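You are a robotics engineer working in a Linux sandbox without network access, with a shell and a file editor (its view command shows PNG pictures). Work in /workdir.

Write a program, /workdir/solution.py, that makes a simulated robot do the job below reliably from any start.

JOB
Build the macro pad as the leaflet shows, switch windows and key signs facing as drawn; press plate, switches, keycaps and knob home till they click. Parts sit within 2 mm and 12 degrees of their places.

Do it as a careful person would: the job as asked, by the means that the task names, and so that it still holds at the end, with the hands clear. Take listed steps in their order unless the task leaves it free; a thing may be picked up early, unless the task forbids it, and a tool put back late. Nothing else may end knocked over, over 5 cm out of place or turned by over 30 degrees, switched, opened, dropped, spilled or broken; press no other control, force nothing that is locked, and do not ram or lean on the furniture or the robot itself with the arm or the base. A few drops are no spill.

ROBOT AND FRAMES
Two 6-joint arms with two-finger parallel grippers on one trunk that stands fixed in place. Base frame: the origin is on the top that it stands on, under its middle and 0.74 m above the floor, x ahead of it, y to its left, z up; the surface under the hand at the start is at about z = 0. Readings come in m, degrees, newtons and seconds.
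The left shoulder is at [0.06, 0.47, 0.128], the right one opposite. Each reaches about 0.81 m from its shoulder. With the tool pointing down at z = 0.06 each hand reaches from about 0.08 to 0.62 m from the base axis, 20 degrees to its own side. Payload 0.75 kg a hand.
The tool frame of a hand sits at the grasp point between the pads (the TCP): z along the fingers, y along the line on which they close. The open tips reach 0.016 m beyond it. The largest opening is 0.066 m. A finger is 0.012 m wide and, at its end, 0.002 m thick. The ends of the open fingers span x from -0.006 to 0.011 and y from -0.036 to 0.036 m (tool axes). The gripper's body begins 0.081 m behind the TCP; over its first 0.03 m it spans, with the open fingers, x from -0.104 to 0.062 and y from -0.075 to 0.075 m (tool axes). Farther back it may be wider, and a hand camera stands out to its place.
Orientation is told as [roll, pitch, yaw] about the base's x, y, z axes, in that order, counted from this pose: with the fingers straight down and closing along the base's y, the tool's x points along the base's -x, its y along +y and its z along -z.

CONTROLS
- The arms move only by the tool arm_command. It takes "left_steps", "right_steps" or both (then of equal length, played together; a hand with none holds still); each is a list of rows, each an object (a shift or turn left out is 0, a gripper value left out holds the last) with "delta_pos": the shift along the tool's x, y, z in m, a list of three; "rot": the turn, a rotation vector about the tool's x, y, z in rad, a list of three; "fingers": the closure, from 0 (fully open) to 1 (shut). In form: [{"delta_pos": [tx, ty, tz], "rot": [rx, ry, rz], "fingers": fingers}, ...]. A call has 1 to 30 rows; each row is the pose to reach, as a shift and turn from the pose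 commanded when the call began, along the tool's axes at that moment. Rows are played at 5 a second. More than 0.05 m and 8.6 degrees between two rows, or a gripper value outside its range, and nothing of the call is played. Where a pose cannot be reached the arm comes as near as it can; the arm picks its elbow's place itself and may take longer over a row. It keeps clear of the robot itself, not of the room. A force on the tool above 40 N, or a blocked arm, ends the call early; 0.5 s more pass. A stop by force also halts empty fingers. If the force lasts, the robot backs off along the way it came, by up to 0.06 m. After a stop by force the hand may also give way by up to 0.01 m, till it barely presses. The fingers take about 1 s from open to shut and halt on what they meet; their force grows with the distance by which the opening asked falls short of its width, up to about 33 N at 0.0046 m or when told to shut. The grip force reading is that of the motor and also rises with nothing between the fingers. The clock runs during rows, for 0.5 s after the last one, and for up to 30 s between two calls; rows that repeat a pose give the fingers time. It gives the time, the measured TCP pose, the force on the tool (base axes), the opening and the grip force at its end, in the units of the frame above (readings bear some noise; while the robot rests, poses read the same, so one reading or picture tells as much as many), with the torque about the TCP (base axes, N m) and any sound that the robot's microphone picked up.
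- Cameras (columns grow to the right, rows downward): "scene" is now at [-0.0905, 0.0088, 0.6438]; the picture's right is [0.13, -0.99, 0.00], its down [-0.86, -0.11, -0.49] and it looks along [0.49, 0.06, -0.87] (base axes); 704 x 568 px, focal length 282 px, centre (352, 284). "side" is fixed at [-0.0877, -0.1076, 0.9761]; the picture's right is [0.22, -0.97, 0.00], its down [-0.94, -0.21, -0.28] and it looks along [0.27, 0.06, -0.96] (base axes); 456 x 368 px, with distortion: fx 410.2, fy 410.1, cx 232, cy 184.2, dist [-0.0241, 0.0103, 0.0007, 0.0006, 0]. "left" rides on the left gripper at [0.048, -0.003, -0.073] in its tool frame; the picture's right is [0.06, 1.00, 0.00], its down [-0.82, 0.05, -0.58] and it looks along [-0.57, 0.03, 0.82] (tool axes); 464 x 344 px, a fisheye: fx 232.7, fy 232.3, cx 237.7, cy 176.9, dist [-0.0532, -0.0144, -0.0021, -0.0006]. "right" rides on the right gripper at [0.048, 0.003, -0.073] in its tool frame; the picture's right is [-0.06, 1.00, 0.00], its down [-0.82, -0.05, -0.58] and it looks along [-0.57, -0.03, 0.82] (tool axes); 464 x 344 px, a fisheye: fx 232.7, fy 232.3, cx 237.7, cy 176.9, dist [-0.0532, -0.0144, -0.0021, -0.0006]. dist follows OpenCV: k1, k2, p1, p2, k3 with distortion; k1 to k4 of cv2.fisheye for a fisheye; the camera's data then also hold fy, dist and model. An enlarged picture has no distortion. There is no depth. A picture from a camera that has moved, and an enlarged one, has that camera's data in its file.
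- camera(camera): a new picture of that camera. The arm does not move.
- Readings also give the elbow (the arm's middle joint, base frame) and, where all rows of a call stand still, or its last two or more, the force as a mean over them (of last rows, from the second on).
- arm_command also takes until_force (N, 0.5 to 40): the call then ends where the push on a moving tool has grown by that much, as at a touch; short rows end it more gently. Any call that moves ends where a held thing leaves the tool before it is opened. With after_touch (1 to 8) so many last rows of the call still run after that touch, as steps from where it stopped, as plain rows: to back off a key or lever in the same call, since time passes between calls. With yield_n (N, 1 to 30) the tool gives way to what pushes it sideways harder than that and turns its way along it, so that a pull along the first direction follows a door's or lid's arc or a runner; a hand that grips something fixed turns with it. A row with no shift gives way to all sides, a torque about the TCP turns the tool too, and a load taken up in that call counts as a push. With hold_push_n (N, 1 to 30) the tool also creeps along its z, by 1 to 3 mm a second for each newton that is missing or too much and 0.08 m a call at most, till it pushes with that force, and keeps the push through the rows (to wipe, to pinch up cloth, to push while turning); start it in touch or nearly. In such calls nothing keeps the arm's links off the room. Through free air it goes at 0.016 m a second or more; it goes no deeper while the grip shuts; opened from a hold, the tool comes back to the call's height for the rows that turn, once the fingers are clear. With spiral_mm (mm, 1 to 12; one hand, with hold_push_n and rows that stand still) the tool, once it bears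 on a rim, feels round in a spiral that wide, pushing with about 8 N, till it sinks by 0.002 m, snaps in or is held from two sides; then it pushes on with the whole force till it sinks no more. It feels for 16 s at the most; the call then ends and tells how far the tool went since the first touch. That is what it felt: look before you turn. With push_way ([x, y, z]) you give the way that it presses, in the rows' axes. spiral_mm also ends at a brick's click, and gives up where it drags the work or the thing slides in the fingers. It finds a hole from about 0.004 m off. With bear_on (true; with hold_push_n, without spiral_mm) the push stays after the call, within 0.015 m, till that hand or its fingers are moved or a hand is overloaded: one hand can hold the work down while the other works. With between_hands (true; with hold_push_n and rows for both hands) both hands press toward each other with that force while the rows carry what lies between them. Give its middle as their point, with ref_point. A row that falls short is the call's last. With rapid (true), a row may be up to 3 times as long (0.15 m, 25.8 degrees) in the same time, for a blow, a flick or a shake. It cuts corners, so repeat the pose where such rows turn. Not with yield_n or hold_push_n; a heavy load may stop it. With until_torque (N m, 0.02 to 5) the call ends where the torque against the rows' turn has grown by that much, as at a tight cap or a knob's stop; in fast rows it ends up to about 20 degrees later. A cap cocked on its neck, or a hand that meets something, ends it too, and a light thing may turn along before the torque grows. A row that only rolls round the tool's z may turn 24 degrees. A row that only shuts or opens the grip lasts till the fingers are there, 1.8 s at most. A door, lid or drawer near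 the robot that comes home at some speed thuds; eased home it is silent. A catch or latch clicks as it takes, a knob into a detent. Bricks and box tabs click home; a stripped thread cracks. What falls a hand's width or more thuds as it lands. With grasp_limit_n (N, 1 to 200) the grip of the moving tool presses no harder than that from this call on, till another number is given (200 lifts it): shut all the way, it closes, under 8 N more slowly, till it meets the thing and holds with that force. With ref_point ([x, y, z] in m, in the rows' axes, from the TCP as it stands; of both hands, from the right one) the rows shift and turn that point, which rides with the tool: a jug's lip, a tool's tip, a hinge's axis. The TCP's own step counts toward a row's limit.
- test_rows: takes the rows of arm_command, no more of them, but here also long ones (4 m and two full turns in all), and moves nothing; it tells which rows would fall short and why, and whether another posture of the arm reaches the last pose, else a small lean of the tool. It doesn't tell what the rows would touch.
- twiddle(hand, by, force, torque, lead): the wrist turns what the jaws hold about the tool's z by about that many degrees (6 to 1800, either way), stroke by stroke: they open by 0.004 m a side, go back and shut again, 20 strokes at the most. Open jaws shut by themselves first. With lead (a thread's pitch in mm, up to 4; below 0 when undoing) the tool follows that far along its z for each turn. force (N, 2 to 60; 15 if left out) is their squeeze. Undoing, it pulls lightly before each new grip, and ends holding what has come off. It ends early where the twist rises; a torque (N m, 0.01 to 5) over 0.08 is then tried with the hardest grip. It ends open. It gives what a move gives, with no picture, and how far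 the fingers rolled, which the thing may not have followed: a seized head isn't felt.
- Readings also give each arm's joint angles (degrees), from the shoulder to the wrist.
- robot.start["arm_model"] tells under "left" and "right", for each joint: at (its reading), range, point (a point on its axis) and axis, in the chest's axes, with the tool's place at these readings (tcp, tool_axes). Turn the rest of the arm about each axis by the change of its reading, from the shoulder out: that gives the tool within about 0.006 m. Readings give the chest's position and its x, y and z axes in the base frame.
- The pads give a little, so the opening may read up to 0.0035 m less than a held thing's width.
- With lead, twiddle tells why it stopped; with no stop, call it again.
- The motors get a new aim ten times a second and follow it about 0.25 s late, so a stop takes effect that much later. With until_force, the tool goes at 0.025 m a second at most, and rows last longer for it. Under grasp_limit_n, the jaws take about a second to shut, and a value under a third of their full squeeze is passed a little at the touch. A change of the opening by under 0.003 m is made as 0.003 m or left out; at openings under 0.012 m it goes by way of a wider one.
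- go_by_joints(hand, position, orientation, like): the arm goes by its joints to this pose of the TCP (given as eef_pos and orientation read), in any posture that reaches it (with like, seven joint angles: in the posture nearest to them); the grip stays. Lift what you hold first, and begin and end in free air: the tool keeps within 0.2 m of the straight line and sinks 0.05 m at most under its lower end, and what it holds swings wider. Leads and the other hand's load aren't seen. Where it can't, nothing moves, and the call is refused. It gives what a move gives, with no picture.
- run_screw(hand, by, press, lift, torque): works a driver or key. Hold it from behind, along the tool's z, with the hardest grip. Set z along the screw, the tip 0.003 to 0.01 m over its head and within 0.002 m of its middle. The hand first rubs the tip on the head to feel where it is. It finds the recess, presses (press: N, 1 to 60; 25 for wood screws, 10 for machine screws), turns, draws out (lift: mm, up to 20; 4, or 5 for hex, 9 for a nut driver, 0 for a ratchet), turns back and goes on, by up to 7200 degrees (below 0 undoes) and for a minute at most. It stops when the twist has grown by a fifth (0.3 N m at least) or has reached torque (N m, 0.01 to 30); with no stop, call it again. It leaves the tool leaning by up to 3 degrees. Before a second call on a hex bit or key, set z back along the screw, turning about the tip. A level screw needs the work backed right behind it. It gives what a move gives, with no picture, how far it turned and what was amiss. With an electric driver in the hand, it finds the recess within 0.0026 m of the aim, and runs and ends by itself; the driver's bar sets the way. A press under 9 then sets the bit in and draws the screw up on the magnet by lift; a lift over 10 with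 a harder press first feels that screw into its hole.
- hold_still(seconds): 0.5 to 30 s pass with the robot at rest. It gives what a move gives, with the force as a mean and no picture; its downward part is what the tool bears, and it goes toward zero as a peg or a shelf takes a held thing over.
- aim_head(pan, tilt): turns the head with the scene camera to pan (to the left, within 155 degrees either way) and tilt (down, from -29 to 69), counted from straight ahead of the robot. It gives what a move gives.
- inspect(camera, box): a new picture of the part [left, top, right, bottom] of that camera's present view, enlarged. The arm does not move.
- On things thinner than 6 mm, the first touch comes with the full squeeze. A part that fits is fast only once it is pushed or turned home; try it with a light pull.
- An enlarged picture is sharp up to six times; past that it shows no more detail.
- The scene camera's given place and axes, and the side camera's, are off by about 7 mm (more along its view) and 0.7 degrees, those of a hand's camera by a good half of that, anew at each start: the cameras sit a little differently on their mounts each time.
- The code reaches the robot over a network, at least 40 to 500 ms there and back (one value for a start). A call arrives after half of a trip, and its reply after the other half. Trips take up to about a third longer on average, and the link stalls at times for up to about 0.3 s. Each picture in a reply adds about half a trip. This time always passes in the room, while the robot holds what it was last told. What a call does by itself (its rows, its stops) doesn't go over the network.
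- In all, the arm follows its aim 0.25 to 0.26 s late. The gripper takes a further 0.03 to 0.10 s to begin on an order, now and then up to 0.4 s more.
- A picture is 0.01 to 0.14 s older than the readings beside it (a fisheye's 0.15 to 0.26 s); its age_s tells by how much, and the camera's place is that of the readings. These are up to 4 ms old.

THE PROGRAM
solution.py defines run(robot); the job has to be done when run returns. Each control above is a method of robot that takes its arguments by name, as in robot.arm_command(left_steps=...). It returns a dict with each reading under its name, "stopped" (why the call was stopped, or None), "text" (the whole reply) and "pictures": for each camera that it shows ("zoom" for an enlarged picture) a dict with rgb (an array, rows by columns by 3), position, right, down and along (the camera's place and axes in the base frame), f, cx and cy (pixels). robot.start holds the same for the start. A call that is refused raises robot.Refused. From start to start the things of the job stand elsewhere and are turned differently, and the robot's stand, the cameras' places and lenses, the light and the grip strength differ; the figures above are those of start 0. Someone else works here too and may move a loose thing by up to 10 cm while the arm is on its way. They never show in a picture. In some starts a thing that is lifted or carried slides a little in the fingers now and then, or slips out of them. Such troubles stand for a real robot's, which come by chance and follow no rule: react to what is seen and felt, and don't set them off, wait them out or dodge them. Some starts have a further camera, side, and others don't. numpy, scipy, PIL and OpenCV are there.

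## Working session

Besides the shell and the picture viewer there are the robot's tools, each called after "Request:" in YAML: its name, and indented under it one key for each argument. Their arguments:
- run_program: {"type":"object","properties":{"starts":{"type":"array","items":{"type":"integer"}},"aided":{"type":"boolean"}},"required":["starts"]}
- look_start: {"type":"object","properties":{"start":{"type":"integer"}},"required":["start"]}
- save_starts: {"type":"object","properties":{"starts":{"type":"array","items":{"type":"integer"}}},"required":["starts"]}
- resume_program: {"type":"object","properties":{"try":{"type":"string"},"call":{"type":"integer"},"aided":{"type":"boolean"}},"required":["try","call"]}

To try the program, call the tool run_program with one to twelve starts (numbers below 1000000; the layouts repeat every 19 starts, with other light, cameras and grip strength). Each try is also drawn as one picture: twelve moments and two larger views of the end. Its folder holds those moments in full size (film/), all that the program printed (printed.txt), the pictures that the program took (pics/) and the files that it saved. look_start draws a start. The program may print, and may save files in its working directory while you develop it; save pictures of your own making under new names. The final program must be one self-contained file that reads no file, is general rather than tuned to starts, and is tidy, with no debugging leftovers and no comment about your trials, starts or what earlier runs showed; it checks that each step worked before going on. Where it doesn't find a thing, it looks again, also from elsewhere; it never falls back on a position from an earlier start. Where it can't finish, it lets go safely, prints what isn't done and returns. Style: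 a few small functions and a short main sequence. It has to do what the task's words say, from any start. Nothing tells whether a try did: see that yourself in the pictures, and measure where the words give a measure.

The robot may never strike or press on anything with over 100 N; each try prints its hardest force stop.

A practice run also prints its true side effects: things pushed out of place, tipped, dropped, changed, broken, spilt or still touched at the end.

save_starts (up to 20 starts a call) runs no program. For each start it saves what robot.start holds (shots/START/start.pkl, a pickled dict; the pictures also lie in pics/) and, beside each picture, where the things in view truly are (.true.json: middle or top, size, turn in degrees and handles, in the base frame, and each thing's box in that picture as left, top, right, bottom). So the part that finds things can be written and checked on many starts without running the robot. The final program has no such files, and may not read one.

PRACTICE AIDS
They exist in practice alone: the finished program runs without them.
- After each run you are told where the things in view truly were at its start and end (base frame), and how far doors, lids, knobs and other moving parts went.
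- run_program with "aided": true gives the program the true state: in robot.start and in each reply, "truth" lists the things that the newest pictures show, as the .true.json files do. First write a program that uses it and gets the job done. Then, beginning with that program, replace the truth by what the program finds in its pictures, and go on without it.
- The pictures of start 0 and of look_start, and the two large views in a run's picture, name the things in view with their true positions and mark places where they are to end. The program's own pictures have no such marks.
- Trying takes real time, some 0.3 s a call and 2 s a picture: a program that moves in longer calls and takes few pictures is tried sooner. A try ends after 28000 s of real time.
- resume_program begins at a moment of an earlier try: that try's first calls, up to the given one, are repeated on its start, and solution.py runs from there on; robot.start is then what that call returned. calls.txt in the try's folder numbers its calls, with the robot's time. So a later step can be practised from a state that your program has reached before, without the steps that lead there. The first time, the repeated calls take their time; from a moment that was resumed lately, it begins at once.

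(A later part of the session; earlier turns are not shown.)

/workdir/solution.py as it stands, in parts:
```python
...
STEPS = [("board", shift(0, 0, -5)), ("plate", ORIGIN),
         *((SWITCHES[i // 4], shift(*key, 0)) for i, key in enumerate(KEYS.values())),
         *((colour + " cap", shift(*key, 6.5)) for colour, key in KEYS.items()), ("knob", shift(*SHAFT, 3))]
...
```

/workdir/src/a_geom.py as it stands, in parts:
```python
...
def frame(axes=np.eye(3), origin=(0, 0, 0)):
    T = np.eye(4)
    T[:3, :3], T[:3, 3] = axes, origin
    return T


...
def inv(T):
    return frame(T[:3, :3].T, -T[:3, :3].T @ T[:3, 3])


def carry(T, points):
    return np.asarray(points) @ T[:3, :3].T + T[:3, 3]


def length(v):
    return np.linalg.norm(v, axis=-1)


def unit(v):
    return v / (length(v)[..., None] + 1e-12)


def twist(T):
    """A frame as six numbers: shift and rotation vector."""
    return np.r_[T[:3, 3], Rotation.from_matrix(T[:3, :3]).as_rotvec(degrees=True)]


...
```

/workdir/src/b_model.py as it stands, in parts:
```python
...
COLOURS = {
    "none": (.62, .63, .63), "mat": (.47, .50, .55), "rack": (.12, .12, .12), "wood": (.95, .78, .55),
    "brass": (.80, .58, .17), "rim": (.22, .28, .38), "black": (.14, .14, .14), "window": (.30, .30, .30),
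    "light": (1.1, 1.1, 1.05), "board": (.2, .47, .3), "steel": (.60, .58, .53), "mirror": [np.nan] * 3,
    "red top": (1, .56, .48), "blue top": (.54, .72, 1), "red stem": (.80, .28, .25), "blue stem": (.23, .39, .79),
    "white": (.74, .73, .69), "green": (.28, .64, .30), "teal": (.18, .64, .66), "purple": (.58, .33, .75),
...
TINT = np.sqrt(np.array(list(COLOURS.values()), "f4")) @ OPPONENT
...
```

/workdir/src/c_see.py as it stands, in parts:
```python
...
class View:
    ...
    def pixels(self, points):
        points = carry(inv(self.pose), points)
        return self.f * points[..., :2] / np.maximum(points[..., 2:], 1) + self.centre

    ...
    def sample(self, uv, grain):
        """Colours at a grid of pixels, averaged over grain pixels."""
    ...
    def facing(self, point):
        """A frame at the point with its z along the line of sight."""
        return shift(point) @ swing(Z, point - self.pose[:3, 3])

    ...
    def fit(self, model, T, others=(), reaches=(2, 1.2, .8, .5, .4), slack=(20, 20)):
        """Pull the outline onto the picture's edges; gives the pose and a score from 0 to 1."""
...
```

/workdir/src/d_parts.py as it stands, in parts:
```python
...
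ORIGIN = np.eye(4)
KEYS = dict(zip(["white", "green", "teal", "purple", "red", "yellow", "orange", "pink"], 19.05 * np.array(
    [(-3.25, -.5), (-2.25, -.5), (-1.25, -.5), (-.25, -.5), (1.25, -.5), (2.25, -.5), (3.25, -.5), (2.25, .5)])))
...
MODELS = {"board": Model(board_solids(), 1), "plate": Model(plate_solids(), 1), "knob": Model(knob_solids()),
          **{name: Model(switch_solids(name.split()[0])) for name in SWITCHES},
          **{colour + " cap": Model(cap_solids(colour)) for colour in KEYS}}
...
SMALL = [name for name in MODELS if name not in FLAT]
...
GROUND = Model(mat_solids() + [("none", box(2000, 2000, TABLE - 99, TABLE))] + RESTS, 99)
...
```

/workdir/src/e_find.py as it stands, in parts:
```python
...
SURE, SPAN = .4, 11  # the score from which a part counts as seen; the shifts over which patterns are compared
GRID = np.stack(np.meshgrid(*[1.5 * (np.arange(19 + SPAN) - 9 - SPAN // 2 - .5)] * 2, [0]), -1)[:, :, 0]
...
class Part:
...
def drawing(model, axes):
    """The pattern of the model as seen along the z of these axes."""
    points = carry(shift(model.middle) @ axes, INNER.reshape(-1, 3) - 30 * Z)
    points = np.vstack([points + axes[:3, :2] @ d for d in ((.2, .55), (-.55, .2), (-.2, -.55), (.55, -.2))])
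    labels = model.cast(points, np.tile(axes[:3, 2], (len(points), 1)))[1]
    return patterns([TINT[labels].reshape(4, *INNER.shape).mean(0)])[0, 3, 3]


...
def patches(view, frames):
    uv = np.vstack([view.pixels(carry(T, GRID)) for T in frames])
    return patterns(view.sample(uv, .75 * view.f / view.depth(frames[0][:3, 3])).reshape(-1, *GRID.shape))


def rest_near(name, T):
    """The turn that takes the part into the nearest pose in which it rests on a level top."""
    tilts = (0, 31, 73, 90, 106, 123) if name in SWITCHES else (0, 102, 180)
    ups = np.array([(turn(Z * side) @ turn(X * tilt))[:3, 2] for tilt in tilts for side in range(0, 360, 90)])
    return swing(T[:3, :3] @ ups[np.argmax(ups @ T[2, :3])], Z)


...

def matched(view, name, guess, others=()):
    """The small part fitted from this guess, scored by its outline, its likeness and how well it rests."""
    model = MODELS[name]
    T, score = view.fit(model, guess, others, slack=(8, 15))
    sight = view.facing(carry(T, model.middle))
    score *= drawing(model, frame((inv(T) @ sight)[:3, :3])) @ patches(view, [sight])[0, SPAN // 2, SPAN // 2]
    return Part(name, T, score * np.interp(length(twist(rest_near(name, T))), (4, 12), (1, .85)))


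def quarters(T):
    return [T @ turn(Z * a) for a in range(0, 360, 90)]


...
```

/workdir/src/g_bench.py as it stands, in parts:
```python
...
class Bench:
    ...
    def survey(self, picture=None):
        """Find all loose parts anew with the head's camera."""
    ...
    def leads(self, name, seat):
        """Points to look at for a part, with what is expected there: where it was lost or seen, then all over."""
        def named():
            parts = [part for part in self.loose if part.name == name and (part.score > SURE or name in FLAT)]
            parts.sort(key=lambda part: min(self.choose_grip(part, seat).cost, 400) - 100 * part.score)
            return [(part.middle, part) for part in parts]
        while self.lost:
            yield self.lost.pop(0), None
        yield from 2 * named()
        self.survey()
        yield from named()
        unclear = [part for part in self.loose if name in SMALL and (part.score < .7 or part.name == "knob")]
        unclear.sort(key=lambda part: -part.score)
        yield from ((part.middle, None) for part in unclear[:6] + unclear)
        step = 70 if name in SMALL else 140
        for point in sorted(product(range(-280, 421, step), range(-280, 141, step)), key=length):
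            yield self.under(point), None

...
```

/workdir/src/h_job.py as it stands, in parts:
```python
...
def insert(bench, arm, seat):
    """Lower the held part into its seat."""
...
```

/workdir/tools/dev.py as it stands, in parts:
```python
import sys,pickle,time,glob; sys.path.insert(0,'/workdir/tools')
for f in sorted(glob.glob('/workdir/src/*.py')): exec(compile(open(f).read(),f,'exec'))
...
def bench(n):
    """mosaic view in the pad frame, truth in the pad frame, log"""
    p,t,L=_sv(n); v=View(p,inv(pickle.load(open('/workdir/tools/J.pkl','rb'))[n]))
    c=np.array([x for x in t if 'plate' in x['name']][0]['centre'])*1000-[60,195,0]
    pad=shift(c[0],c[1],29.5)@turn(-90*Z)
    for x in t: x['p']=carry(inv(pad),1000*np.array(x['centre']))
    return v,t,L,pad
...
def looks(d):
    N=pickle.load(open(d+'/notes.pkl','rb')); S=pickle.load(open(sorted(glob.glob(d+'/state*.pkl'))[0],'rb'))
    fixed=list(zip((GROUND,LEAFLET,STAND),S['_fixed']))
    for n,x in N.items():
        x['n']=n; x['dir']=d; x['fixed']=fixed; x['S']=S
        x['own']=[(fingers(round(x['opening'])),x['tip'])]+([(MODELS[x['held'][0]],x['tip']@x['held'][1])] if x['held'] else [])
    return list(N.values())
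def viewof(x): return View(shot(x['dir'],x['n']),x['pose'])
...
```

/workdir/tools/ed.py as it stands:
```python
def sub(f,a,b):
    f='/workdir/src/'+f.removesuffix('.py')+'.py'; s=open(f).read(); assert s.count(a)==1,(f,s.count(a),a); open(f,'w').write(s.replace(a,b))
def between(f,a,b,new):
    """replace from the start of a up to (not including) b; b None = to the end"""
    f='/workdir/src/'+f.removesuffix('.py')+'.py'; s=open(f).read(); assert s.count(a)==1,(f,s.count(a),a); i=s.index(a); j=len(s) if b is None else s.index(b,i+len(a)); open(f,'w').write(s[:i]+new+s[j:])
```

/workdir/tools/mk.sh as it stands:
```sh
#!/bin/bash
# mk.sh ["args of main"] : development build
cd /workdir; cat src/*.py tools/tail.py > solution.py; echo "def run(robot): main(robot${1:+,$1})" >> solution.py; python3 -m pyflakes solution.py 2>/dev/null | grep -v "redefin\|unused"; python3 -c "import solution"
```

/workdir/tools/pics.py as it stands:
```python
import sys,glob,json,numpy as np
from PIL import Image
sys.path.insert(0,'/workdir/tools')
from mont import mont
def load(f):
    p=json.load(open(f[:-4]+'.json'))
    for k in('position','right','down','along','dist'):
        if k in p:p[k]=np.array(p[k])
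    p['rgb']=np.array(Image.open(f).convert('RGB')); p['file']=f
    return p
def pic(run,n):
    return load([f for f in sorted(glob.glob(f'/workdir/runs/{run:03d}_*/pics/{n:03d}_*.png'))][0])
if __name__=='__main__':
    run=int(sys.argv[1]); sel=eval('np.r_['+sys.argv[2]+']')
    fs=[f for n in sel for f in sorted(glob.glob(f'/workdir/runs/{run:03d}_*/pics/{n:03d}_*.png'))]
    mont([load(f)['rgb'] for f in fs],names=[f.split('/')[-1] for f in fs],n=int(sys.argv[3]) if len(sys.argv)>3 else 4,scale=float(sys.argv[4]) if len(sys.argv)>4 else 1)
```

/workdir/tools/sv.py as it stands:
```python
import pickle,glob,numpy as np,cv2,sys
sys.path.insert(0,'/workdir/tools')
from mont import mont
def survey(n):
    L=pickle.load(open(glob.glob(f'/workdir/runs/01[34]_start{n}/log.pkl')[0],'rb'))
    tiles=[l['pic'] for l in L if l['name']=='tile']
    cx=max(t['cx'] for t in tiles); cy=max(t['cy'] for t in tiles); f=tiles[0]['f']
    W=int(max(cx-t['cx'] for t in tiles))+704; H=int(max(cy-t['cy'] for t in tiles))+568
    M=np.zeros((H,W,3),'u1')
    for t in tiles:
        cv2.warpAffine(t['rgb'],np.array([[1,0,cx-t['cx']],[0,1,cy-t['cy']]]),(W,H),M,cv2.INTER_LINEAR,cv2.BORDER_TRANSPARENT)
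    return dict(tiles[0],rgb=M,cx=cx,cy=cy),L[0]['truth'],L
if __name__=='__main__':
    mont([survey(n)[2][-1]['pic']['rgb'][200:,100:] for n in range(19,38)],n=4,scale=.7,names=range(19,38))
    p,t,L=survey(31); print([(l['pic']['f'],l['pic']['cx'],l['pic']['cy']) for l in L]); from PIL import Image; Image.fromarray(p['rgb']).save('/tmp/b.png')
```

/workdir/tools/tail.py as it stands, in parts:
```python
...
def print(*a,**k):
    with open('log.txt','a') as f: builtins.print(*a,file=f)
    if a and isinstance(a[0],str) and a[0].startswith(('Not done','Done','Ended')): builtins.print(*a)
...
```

```bash
cd /workdir; cat > /tmp/e.py <<'E'
import sys; sys.path.insert(0,'/workdir/tools')
from ed import *
between('e_find','def matched(view','def quarters','''def hue_match(view, colour, sight):
    """1 if no other cap's colour is nearer to what the picture shows round the line of sight, else less."""
    seen = unit(np.median(view.sample(view.pixels(carry(sight, GRID[10:-10, 10:-10])), 1), (0, 1)))
    off = {key: length(seen - unit(TINT[list(COLOURS).index(key)])) for key in KEYS}
    return min(off.values()) / off[colour]


def matched(view, name, guess, others=()):
    """The small part fitted from this guess, scored by its outline, its likeness, its hue and how well it rests."""
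    model = MODELS[name]
    T, score = view.fit(model, guess, others, slack=(8, 15))
    sight = view.facing(carry(T, model.middle))
    score *= drawing(model, frame((inv(T) @ sight)[:3, :3])) @ patches(view, [sight])[0, SPAN // 2, SPAN // 2]
    if name.endswith("cap"):
        score *= hue_match(view, name.split()[0], sight)
    return Part(name, T, score * np.interp(length(twist(rest_near(name, T))), (4, 12), (1, .85)))


''')
between('g_bench','        yield from 2 * named()','        step = 70','''        yield from 2 * named()
        for most in (6, None):
            self.survey()
            yield from named()
            unclear = [part for part in self.loose if name in SMALL and (part.score < .7 or part.name == "knob")]
            yield from ((part.middle, None) for part in sorted(unclear, key=lambda part: -part.score)[:most])
''')
E
python3 /tmp/e.py
cat > /tmp/h2.py <<'E'
exec(open('/workdir/tools/dev.py').read())
D=pickle.load(open('/tmp/caps.pkl','rb'))
import collections
print(collections.Counter((x[0].split('/')[-1][:3],x[4]) for x in D))
D=[x for x in D if x[0].split('/')[-1][:3] in('043','034') and x[6]>.4][int(sys.argv[1])::2]
ground=[(GROUND,ORIGIN)]; Ls={}; out=[]
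for d,n,name,p,k,t,s in D:
    if d not in Ls: Ls[d]={x['n']:x for x in looks(d)}
    if n not in Ls[d]: continue
    v=viewof(Ls[d][n]); sight=v.facing(p)
    h={c:hue_match(v,c,sight) for c in KEYS}; own=h.pop(name.split()[0]); c=max(h,key=h.get)
    out.append((own,h[c]))
    if own<1 or h[c]>.8: print(d.split('/')[-1],n,name,k,t,s,'own %.2f'%own,c,'%.2f'%h[c])
print(len(out),np.percentile(np.array(out)[:,1],[50,90,99]))
E
(python3 /tmp/h2.py 0 > /tmp/o0 2>&1 & python3 /tmp/h2.py 1 > /tmp/o1 2>&1; wait); cat /tmp/o0 /tmp/o1
```

```text
Counter({('043', 'scan'): 176, ('034', 'scan'): 138, ('043', 'again'): 137, ('034', 'again'): 118, ('030', 'scan'): 60, ('030', 'again'): 41, ('031', 'scan'): 35, ('031', 'again'): 21, ('038', 'scan'): 14, ('038', 'again'): 11, ('037', 'again'): 8, ('037', 'scan'): 5, ('036', 'scan'): 3})
043_start60 990 purple cap scan 1 0.92 own 0.95 pink 1.00
043_start63 1376 purple cap scan 2 0.85 own 1.00 pink 0.82
034_start41 678 teal cap again 1 0.67 own 1.00 green 0.95
034_start41 725 purple cap again 1 0.73 own 1.00 pink 0.81
275 [0.26 0.48 0.81]
Counter({('043', 'scan'): 176, ('034', 'scan'): 138, ('043', 'again'): 137, ('034', 'again'): 118, ('030', 'scan'): 60, ('030', 'again'): 41, ('031', 'scan'): 35, ('031', 'again'): 21, ('038', 'scan'): 14, ('038', 'again'): 11, ('037', 'again'): 8, ('037', 'scan'): 5, ('036', 'scan'): 3})
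043_start60 998 purple cap again 1 0.72 own 1.00 pink 0.98
034_start41 675 teal cap scan 1 0.91 own 1.00 green 0.89
274 [0.27 0.53 0.79]
```

```bash
cd /workdir; (python3 /tmp/s4.py 19 20 21 22 23 24 25 26 27 28 > /tmp/o0 2>&1 & python3 /tmp/s4.py 29 30 31 32 33 34 35 36 37 > /tmp/o1 2>&1; wait); cat /tmp/o0 /tmp/o1
```

```text
Still running in the background as job /tmp/bash_jobs.1000/61fb7aec421e (pid 12091).
```

```bash
cat /tmp/o0 /tmp/o1
```

```text
19 39 70s 0.83 0.83 [knob t0: knob d4 t0 0.30] | rest: oran 0.88 pink 0.68 knob 0.44
20 33 71s 0.79 0.81 [knob t0: knob d2 t90 0.31] | rest: oran 0.85 pink 0.53
21 35 71s 0.76 0.85 [blue switch t123: knob d3 t90 0.52] [white cap t0: knob d4 t90 0.58] [knob t0: knob d2 t0 0.30] | rest: oran 0.82 pink 0.62
22 34 67s 0.80 0.80 [yellow cap t0: purple cap d121 t2 0.78] [knob t0: knob d4 t90 0.33] | rest: oran 0.80 pink 0.54 knob 0.40
23 33 69s 0.76 0.79 [red switch t123: knob d5 t90 0.40] [blue switch t31: knob d4 t90 0.37] [blue switch t123: knob d3 t180 0.41] [blue switch t123: knob d3 t90 0.28] [white cap t180: knob d4 t90 0.56] [knob t0: knob d3 t0 0.35] | rest: oran 0.81 pink 0.54 knob 0.43
24 34 72s 0.76 0.69 [blue switch t105: blue switch d1 t126 0.63] [blue switch t32: knob d2 t90 0.39] [knob t0: knob d6 t0 0.38] | rest: oran 0.82 pink 0.52
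25 36 70s 0.72 0.86 [blue switch t0: blue switch d8 t24 0.44] [knob t90: knob d10 t90 0.42] | rest: oran 0.80 pink 0.49
26 34 69s 0.76 0.80 | rest: oran 0.68 pink 0.53 knob 0.45
27 33 69s 0.81 0.87 [knob t0: knob d6 t90 0.30] | rest: oran 0.84 pink 0.47 knob 0.42
28 34 49s 0.80 0.82 [red switch t90: red switch d3 t103 0.35] [blue switch t0: blue switch d3 t24 0.50] [knob t0: knob d5 t90 0.32] | rest: oran 0.85 pink 0.54 knob 0.45
29 33 73s 0.81 0.88 [knob t0: knob d4 t90 0.29] | rest: oran 0.82 pink 0.68
30 30 72s 0.78 0.83 [blue switch t105: knob d4 t90 0.40] [white cap t0: green cap d79 t1 0.81] [knob t0: knob d3 t90 0.27] | rest: oran 0.81 pink 0.41
31 37 71s 0.81 0.81 [blue switch t0: knob d1 t90 0.35] [knob t0: knob d2 t90 0.45] | rest: oran 0.81 blue 0.67 pink 0.58 knob 0.46
32 36 67s 0.82 0.77 [board t8: board d6 t7 0.77] [red switch t24: knob d4 t90 0.38] | rest: oran 0.85 knob 0.46 knob 0.45 knob 0.45 whit 0.40 whit 0.40
33 37 70s 0.77 0.57 [board t13: board d6 t4 0.57] [knob t0: knob d5 t180 0.49] | rest: oran 0.85 knob 0.48 knob 0.44 pink 0.42
34 33 67s 0.77 0.87 [knob t0: knob d3 t90 0.30] | rest: oran 0.85 pink 0.63
35 41 68s 0.81 0.73 [board t8: board d12 t7 0.73] [knob t0: knob d15 t0 0.44] | rest: oran 0.87 pink 0.65 knob 0.47 knob 0.44
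36 36 71s 0.78 0.67 [board t8: board d6 t8 0.67] [knob t0: knob d1 t0 0.39] | rest: oran 0.85 pink 0.60 knob 0.40
37 38 69s 0.74 0.81 [knob t0: knob d1 t180 0.38] | rest: oran 0.69 pink 0.59 knob 0.44
```

```bash
cd /workdir; cat > /tmp/h3.py <<'E'
exec(open('/workdir/tools/dev.py').read())
for n in range(19,38):
    v,t,L,pad=bench(n); out=[]
    for x in t:
        if 'keycap' in x['name']:
            c=x['name'].replace('pad ','').split()[0]
            h={k:hue_match(v,k,v.facing(x['p'])) for k in KEYS}; own=h.pop(c); k=max(h,key=h.get)
            if own<1 or h[k]>.7: out.append('%s %.2f %s %.2f;'%(c,own,k,h[k]))
    print(n,*out)
E
python3 /tmp/h3.py; sed 's/^F=/hue_match=lambda *a:1\nF=/' /tmp/s4.py > /tmp/s4b.py; (python3 /tmp/s4b.py 21 23 > /tmp/o0 2>&1 & python3 /tmp/s4b.py 30 32 > /tmp/o1 2>&1; wait); cat /tmp/o0 /tmp/o1
```

```text
19
20
21
22
23
24
25 purple 1.00 pink 0.78;
26
27
28
29
30 purple 1.00 pink 0.75;
31
32
33
34
35
36
37 teal 1.00 green 0.91; purple 0.96 pink 1.00;
21 35 75s 0.76 0.85 [blue switch t123: knob d3 t90 0.52] [white cap t0: knob d4 t90 0.58] [knob t0: knob d2 t0 0.30] | rest: oran 0.82 pink 0.62
23 33 64s 0.76 0.79 [red switch t123: knob d5 t90 0.40] [blue switch t31: knob d4 t90 0.37] [blue switch t123: knob d3 t180 0.41] [blue switch t123: knob d3 t90 0.28] [white cap t180: knob d4 t90 0.56] [knob t0: knob d3 t0 0.35] | rest: oran 0.81 pink 0.54 knob 0.43
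30 30 77s 0.78 0.83 [blue switch t105: knob d4 t90 0.40] [white cap t0: green cap d79 t1 0.81] [knob t0: knob d3 t90 0.27] | rest: oran 0.81 pink 0.41
32 36 61s 0.82 0.77 [board t8: board d6 t7 0.77] [red switch t24: knob d4 t90 0.38] | rest: oran 0.85 knob 0.46 knob 0.45 knob 0.45 whit 0.40 whit 0.40
```

```bash
cd /workdir; tools/mk.sh "run='043_start60',n=58,first=(15,),cap=700,drop={0:[(114,-289,0,None),(85,-265,0,None),(130,-300,0,None),(95,-220,0,None),(100,-60,0,None)]}"; tail -1 solution.py; python3 - <<'E'
exec(open('/workdir/tools/dev.py').read())
print(STEPS[15][0])
E
```

```text
def run(robot): main(robot,run='043_start60',n=58,first=(15,),cap=700,drop={0:[(114,-289,0,None),(85,-265,0,None),(130,-300,0,None),(95,-220,0,None),(100,-60,0,None)]})
yellow cap
```

Request:
resume_program:
  try: "043_start60"
  call: 58
  aided: true

```text
start 60: the program ran to its end; ended at 634 s after 242 calls; force stops 0; side effects: none; picture: runs/045_start60/film.png
truly, at the start (base frame, m): green circuit board middle [0.145, 0.184, 0.021], turned -174.0 degrees; brass switch plate middle [0.3, 0.195, 0.018], turned -90.0 degrees; red pad switch middle [0.383, 0.008, 0.009], turned 61.0 degrees; red pad switch middle [0.364, -0.111, 0.019], turned -164.0 degrees; red pad switch middle [0.417, -0.157, 0.008], turned 151.0 degrees; red pad switch middle [0.38, -0.292, 0.009], turned 179.0 degrees; blue pad switch middle [0.316, -0.13, 0.019], turned -90.0 degrees; blue pad switch middle [0.331, 0.036, 0.019], turned 50.0 degrees; blue pad switch middle [0.316, -0.039, 0.019], turned 141.0 degrees; blue pad switch middle [0.268, -0.235, 0.019], turned 2.0 degrees; white pad keycap middle [0.145, -0.162, 0.016], turned -19.0 degrees; green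 pad keycap middle [0.225, -0.185, 0.016], turned -153.0 degrees; teal pad keycap middle [0.107, -0.267, 0.006], turned -90.0 degrees; purple pad keycap middle [0.109, -0.115, 0.006], turned -135.0 degrees; red pad keycap middle [0.224, -0.258, 0.016], turned 144.0 degrees; yellow pad keycap middle [-0.005, -0.074, 0.006], turned 40.0 degrees
truly, at the end (base frame, m): green circuit board middle [0.145, 0.184, 0.021], turned -174.0 degrees; brass switch plate middle [0.3, 0.195, 0.018], turned -90.0 degrees; red pad switch middle [0.383, 0.008, 0.009], turned 61.0 degrees; red pad switch middle [0.364, -0.111, 0.019], turned -164.0 degrees; red pad switch middle [0.417, -0.157, 0.008], turned 151.0 degrees; red pad switch middle [0.38, -0.292, 0.009], turned 179.0 degrees; blue pad switch middle [0.316, -0.13, 0.019], turned -90.0 degrees; blue pad switch middle [0.331, 0.036, 0.019], turned 50.0 degrees; blue pad switch middle [0.316, -0.039, 0.019], turned 141.0 degrees; blue pad switch middle [0.268, -0.235, 0.019], turned 2.0 degrees; white pad keycap middle [0.145, -0.162, 0.016], turned -19.0 degrees; green pad keycap middle [0.225, -0.185, 0.016], turned -153.0 degrees; teal pad keycap middle [0.107, -0.267, 0.006], turned -90.0 degrees; purple pad keycap middle [0.109, -0.115, 0.006], turned -135.0 degrees; red pad keycap middle [0.224, -0.258, 0.016], turned 144.0 degrees; yellow pad keycap middle [0.174, -0.097, 0.016], turned -30.0 degrees
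Not done 
Ended 0 calls 296 cpu 196
```

```bash
cd /workdir; grep -v "settled\|again\|held\|miss" runs/045_start60/log.txt | cut -c1-200 | head -90
```

```text
== checkpoint 58 built 0 cpu 1
=== step 0 yellow cap attempt 0 call 58
survey plate 0.77 [-195.   59.]; red cap 0.83 [258. -15.]; teal cap 0.82 [ 267. -133.]; green cap 0.80 [185. -14.]; blue switch 0.75 [39. 77.]; red switch 0.75 [ -8. 144.]; purple cap 0.73 [ 115. -131
    76 left scan [-36. -96. -14.] orange cap 0.75 [-36. -97. -14.] t2;
    86 right scan [  74. -245.  -24.]
    92 right scan [235.  29. -10.] red cap 0.77 [257. -15. -14.] t1; blue switch 0.61 [234.  29. -10.] t3;
    97 right scan [162. -95. -14.] white cap 0.59 [162. -94. -14.] t1;
    103 right scan [157. 179. -22.] red switch 0.63 [156. 179. -22.] t105;
    112 left scan [  9. -80. -10.] orange cap 0.75 [-36. -97. -14.] t2; pink cap 0.74 [  9. -79. -14.] t1;
    117 left scan [-203.  -38.  -11.] green cap 0.42 [-184.  -29.  -11.] t106; green cap 0.36 [-207.  -39.   -7.] t80; knob 0.36 [-180.  -63.  -10.] t90;
    122 left scan [-201.  -57.  -11.]
survey plate 0.77 [-195.   59.]; red cap 0.83 [258. -15.]; teal cap 0.82 [ 267. -133.]; green cap 0.81 [185. -14.]; yellow cap 0.79 [ 166. -252.]; blue switch 0.75 [39. 77.]; red switch 0.74 [ -8. 144
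    141 right scan [ 166. -252.  -24.] yellow cap 1.00 [ 169. -250.  -24.] t3;
    141 grip 2 right  lean 3 in part 0
    145 grip 1 right  lean 2 in part 0
   REFUSED 157 go_by_joints it found no way there; nothing moved [-0.05 -0.12  0.11] [ -1.08  19.72 -89.81]
>>> DROP 114 -289 0 None 159
    truth []
=== step 0 yellow cap attempt 0 call 162
    172 right scan [ 121. -289.  -24.] yellow cap 0.82 [ 110. -279.  -24.] t179;
    172 grip 258 right  lean 41 in part 138
    180 grip 251 right  lean 41 in part 138
   REFUSED 192 go_by_joints it found no way there; nothing moved [-0.03 -0.09  0.11] [ -1.61  19.75 -90.15]
>>> DROP 85 -265 0 None 194
    truth []
=== step 0 yellow cap attempt 0 call 197
    203 right scan [  92. -263.  -24.] yellow cap 0.79 [  77. -267.  -24.] t178;
    203 grip 265 right  lean 38 in part 144
    211 grip 255 right  lean 36 in part 144
>>> DROP 130 -300 0 None 224
    truth []
=== step 0 yellow cap attempt 0 call 227
    233 right scan [ 136. -299.  -24.] yellow cap 0.79 [ 108. -308.  -24.] t178; board 0.43 [ 141. -340.   -5.] t144;
    233 grip 258 right  lean 43 in part 138
    241 grip 251 right  lean 42 in part 138
>>> DROP 95 -220 0 None 256
    truth []
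=== step 0 yellow cap attempt 0 call 259
    268 right scan [  97. -214.  -24.] yellow cap 0.66 [  84. -229.  -22.] t163;
    268 grip 276 right  lean 35 in part 162
    276 grip 255 right  lean 36 in part 144
>>> DROP 100 -60 0 None 288
    truth []
Not done 
== checkpoint 296 built 0 cpu 196
Ended 0 calls 296 cpu 196
```

```bash
cd /workdir; cp -r src old/src11; tools/mk.sh "cap=2600"; tail -1 solution.py; awk 'length>120' <(cat src/*.py | grep -v '#D$')
```

```text
def run(robot): main(robot,cap=2600)
```

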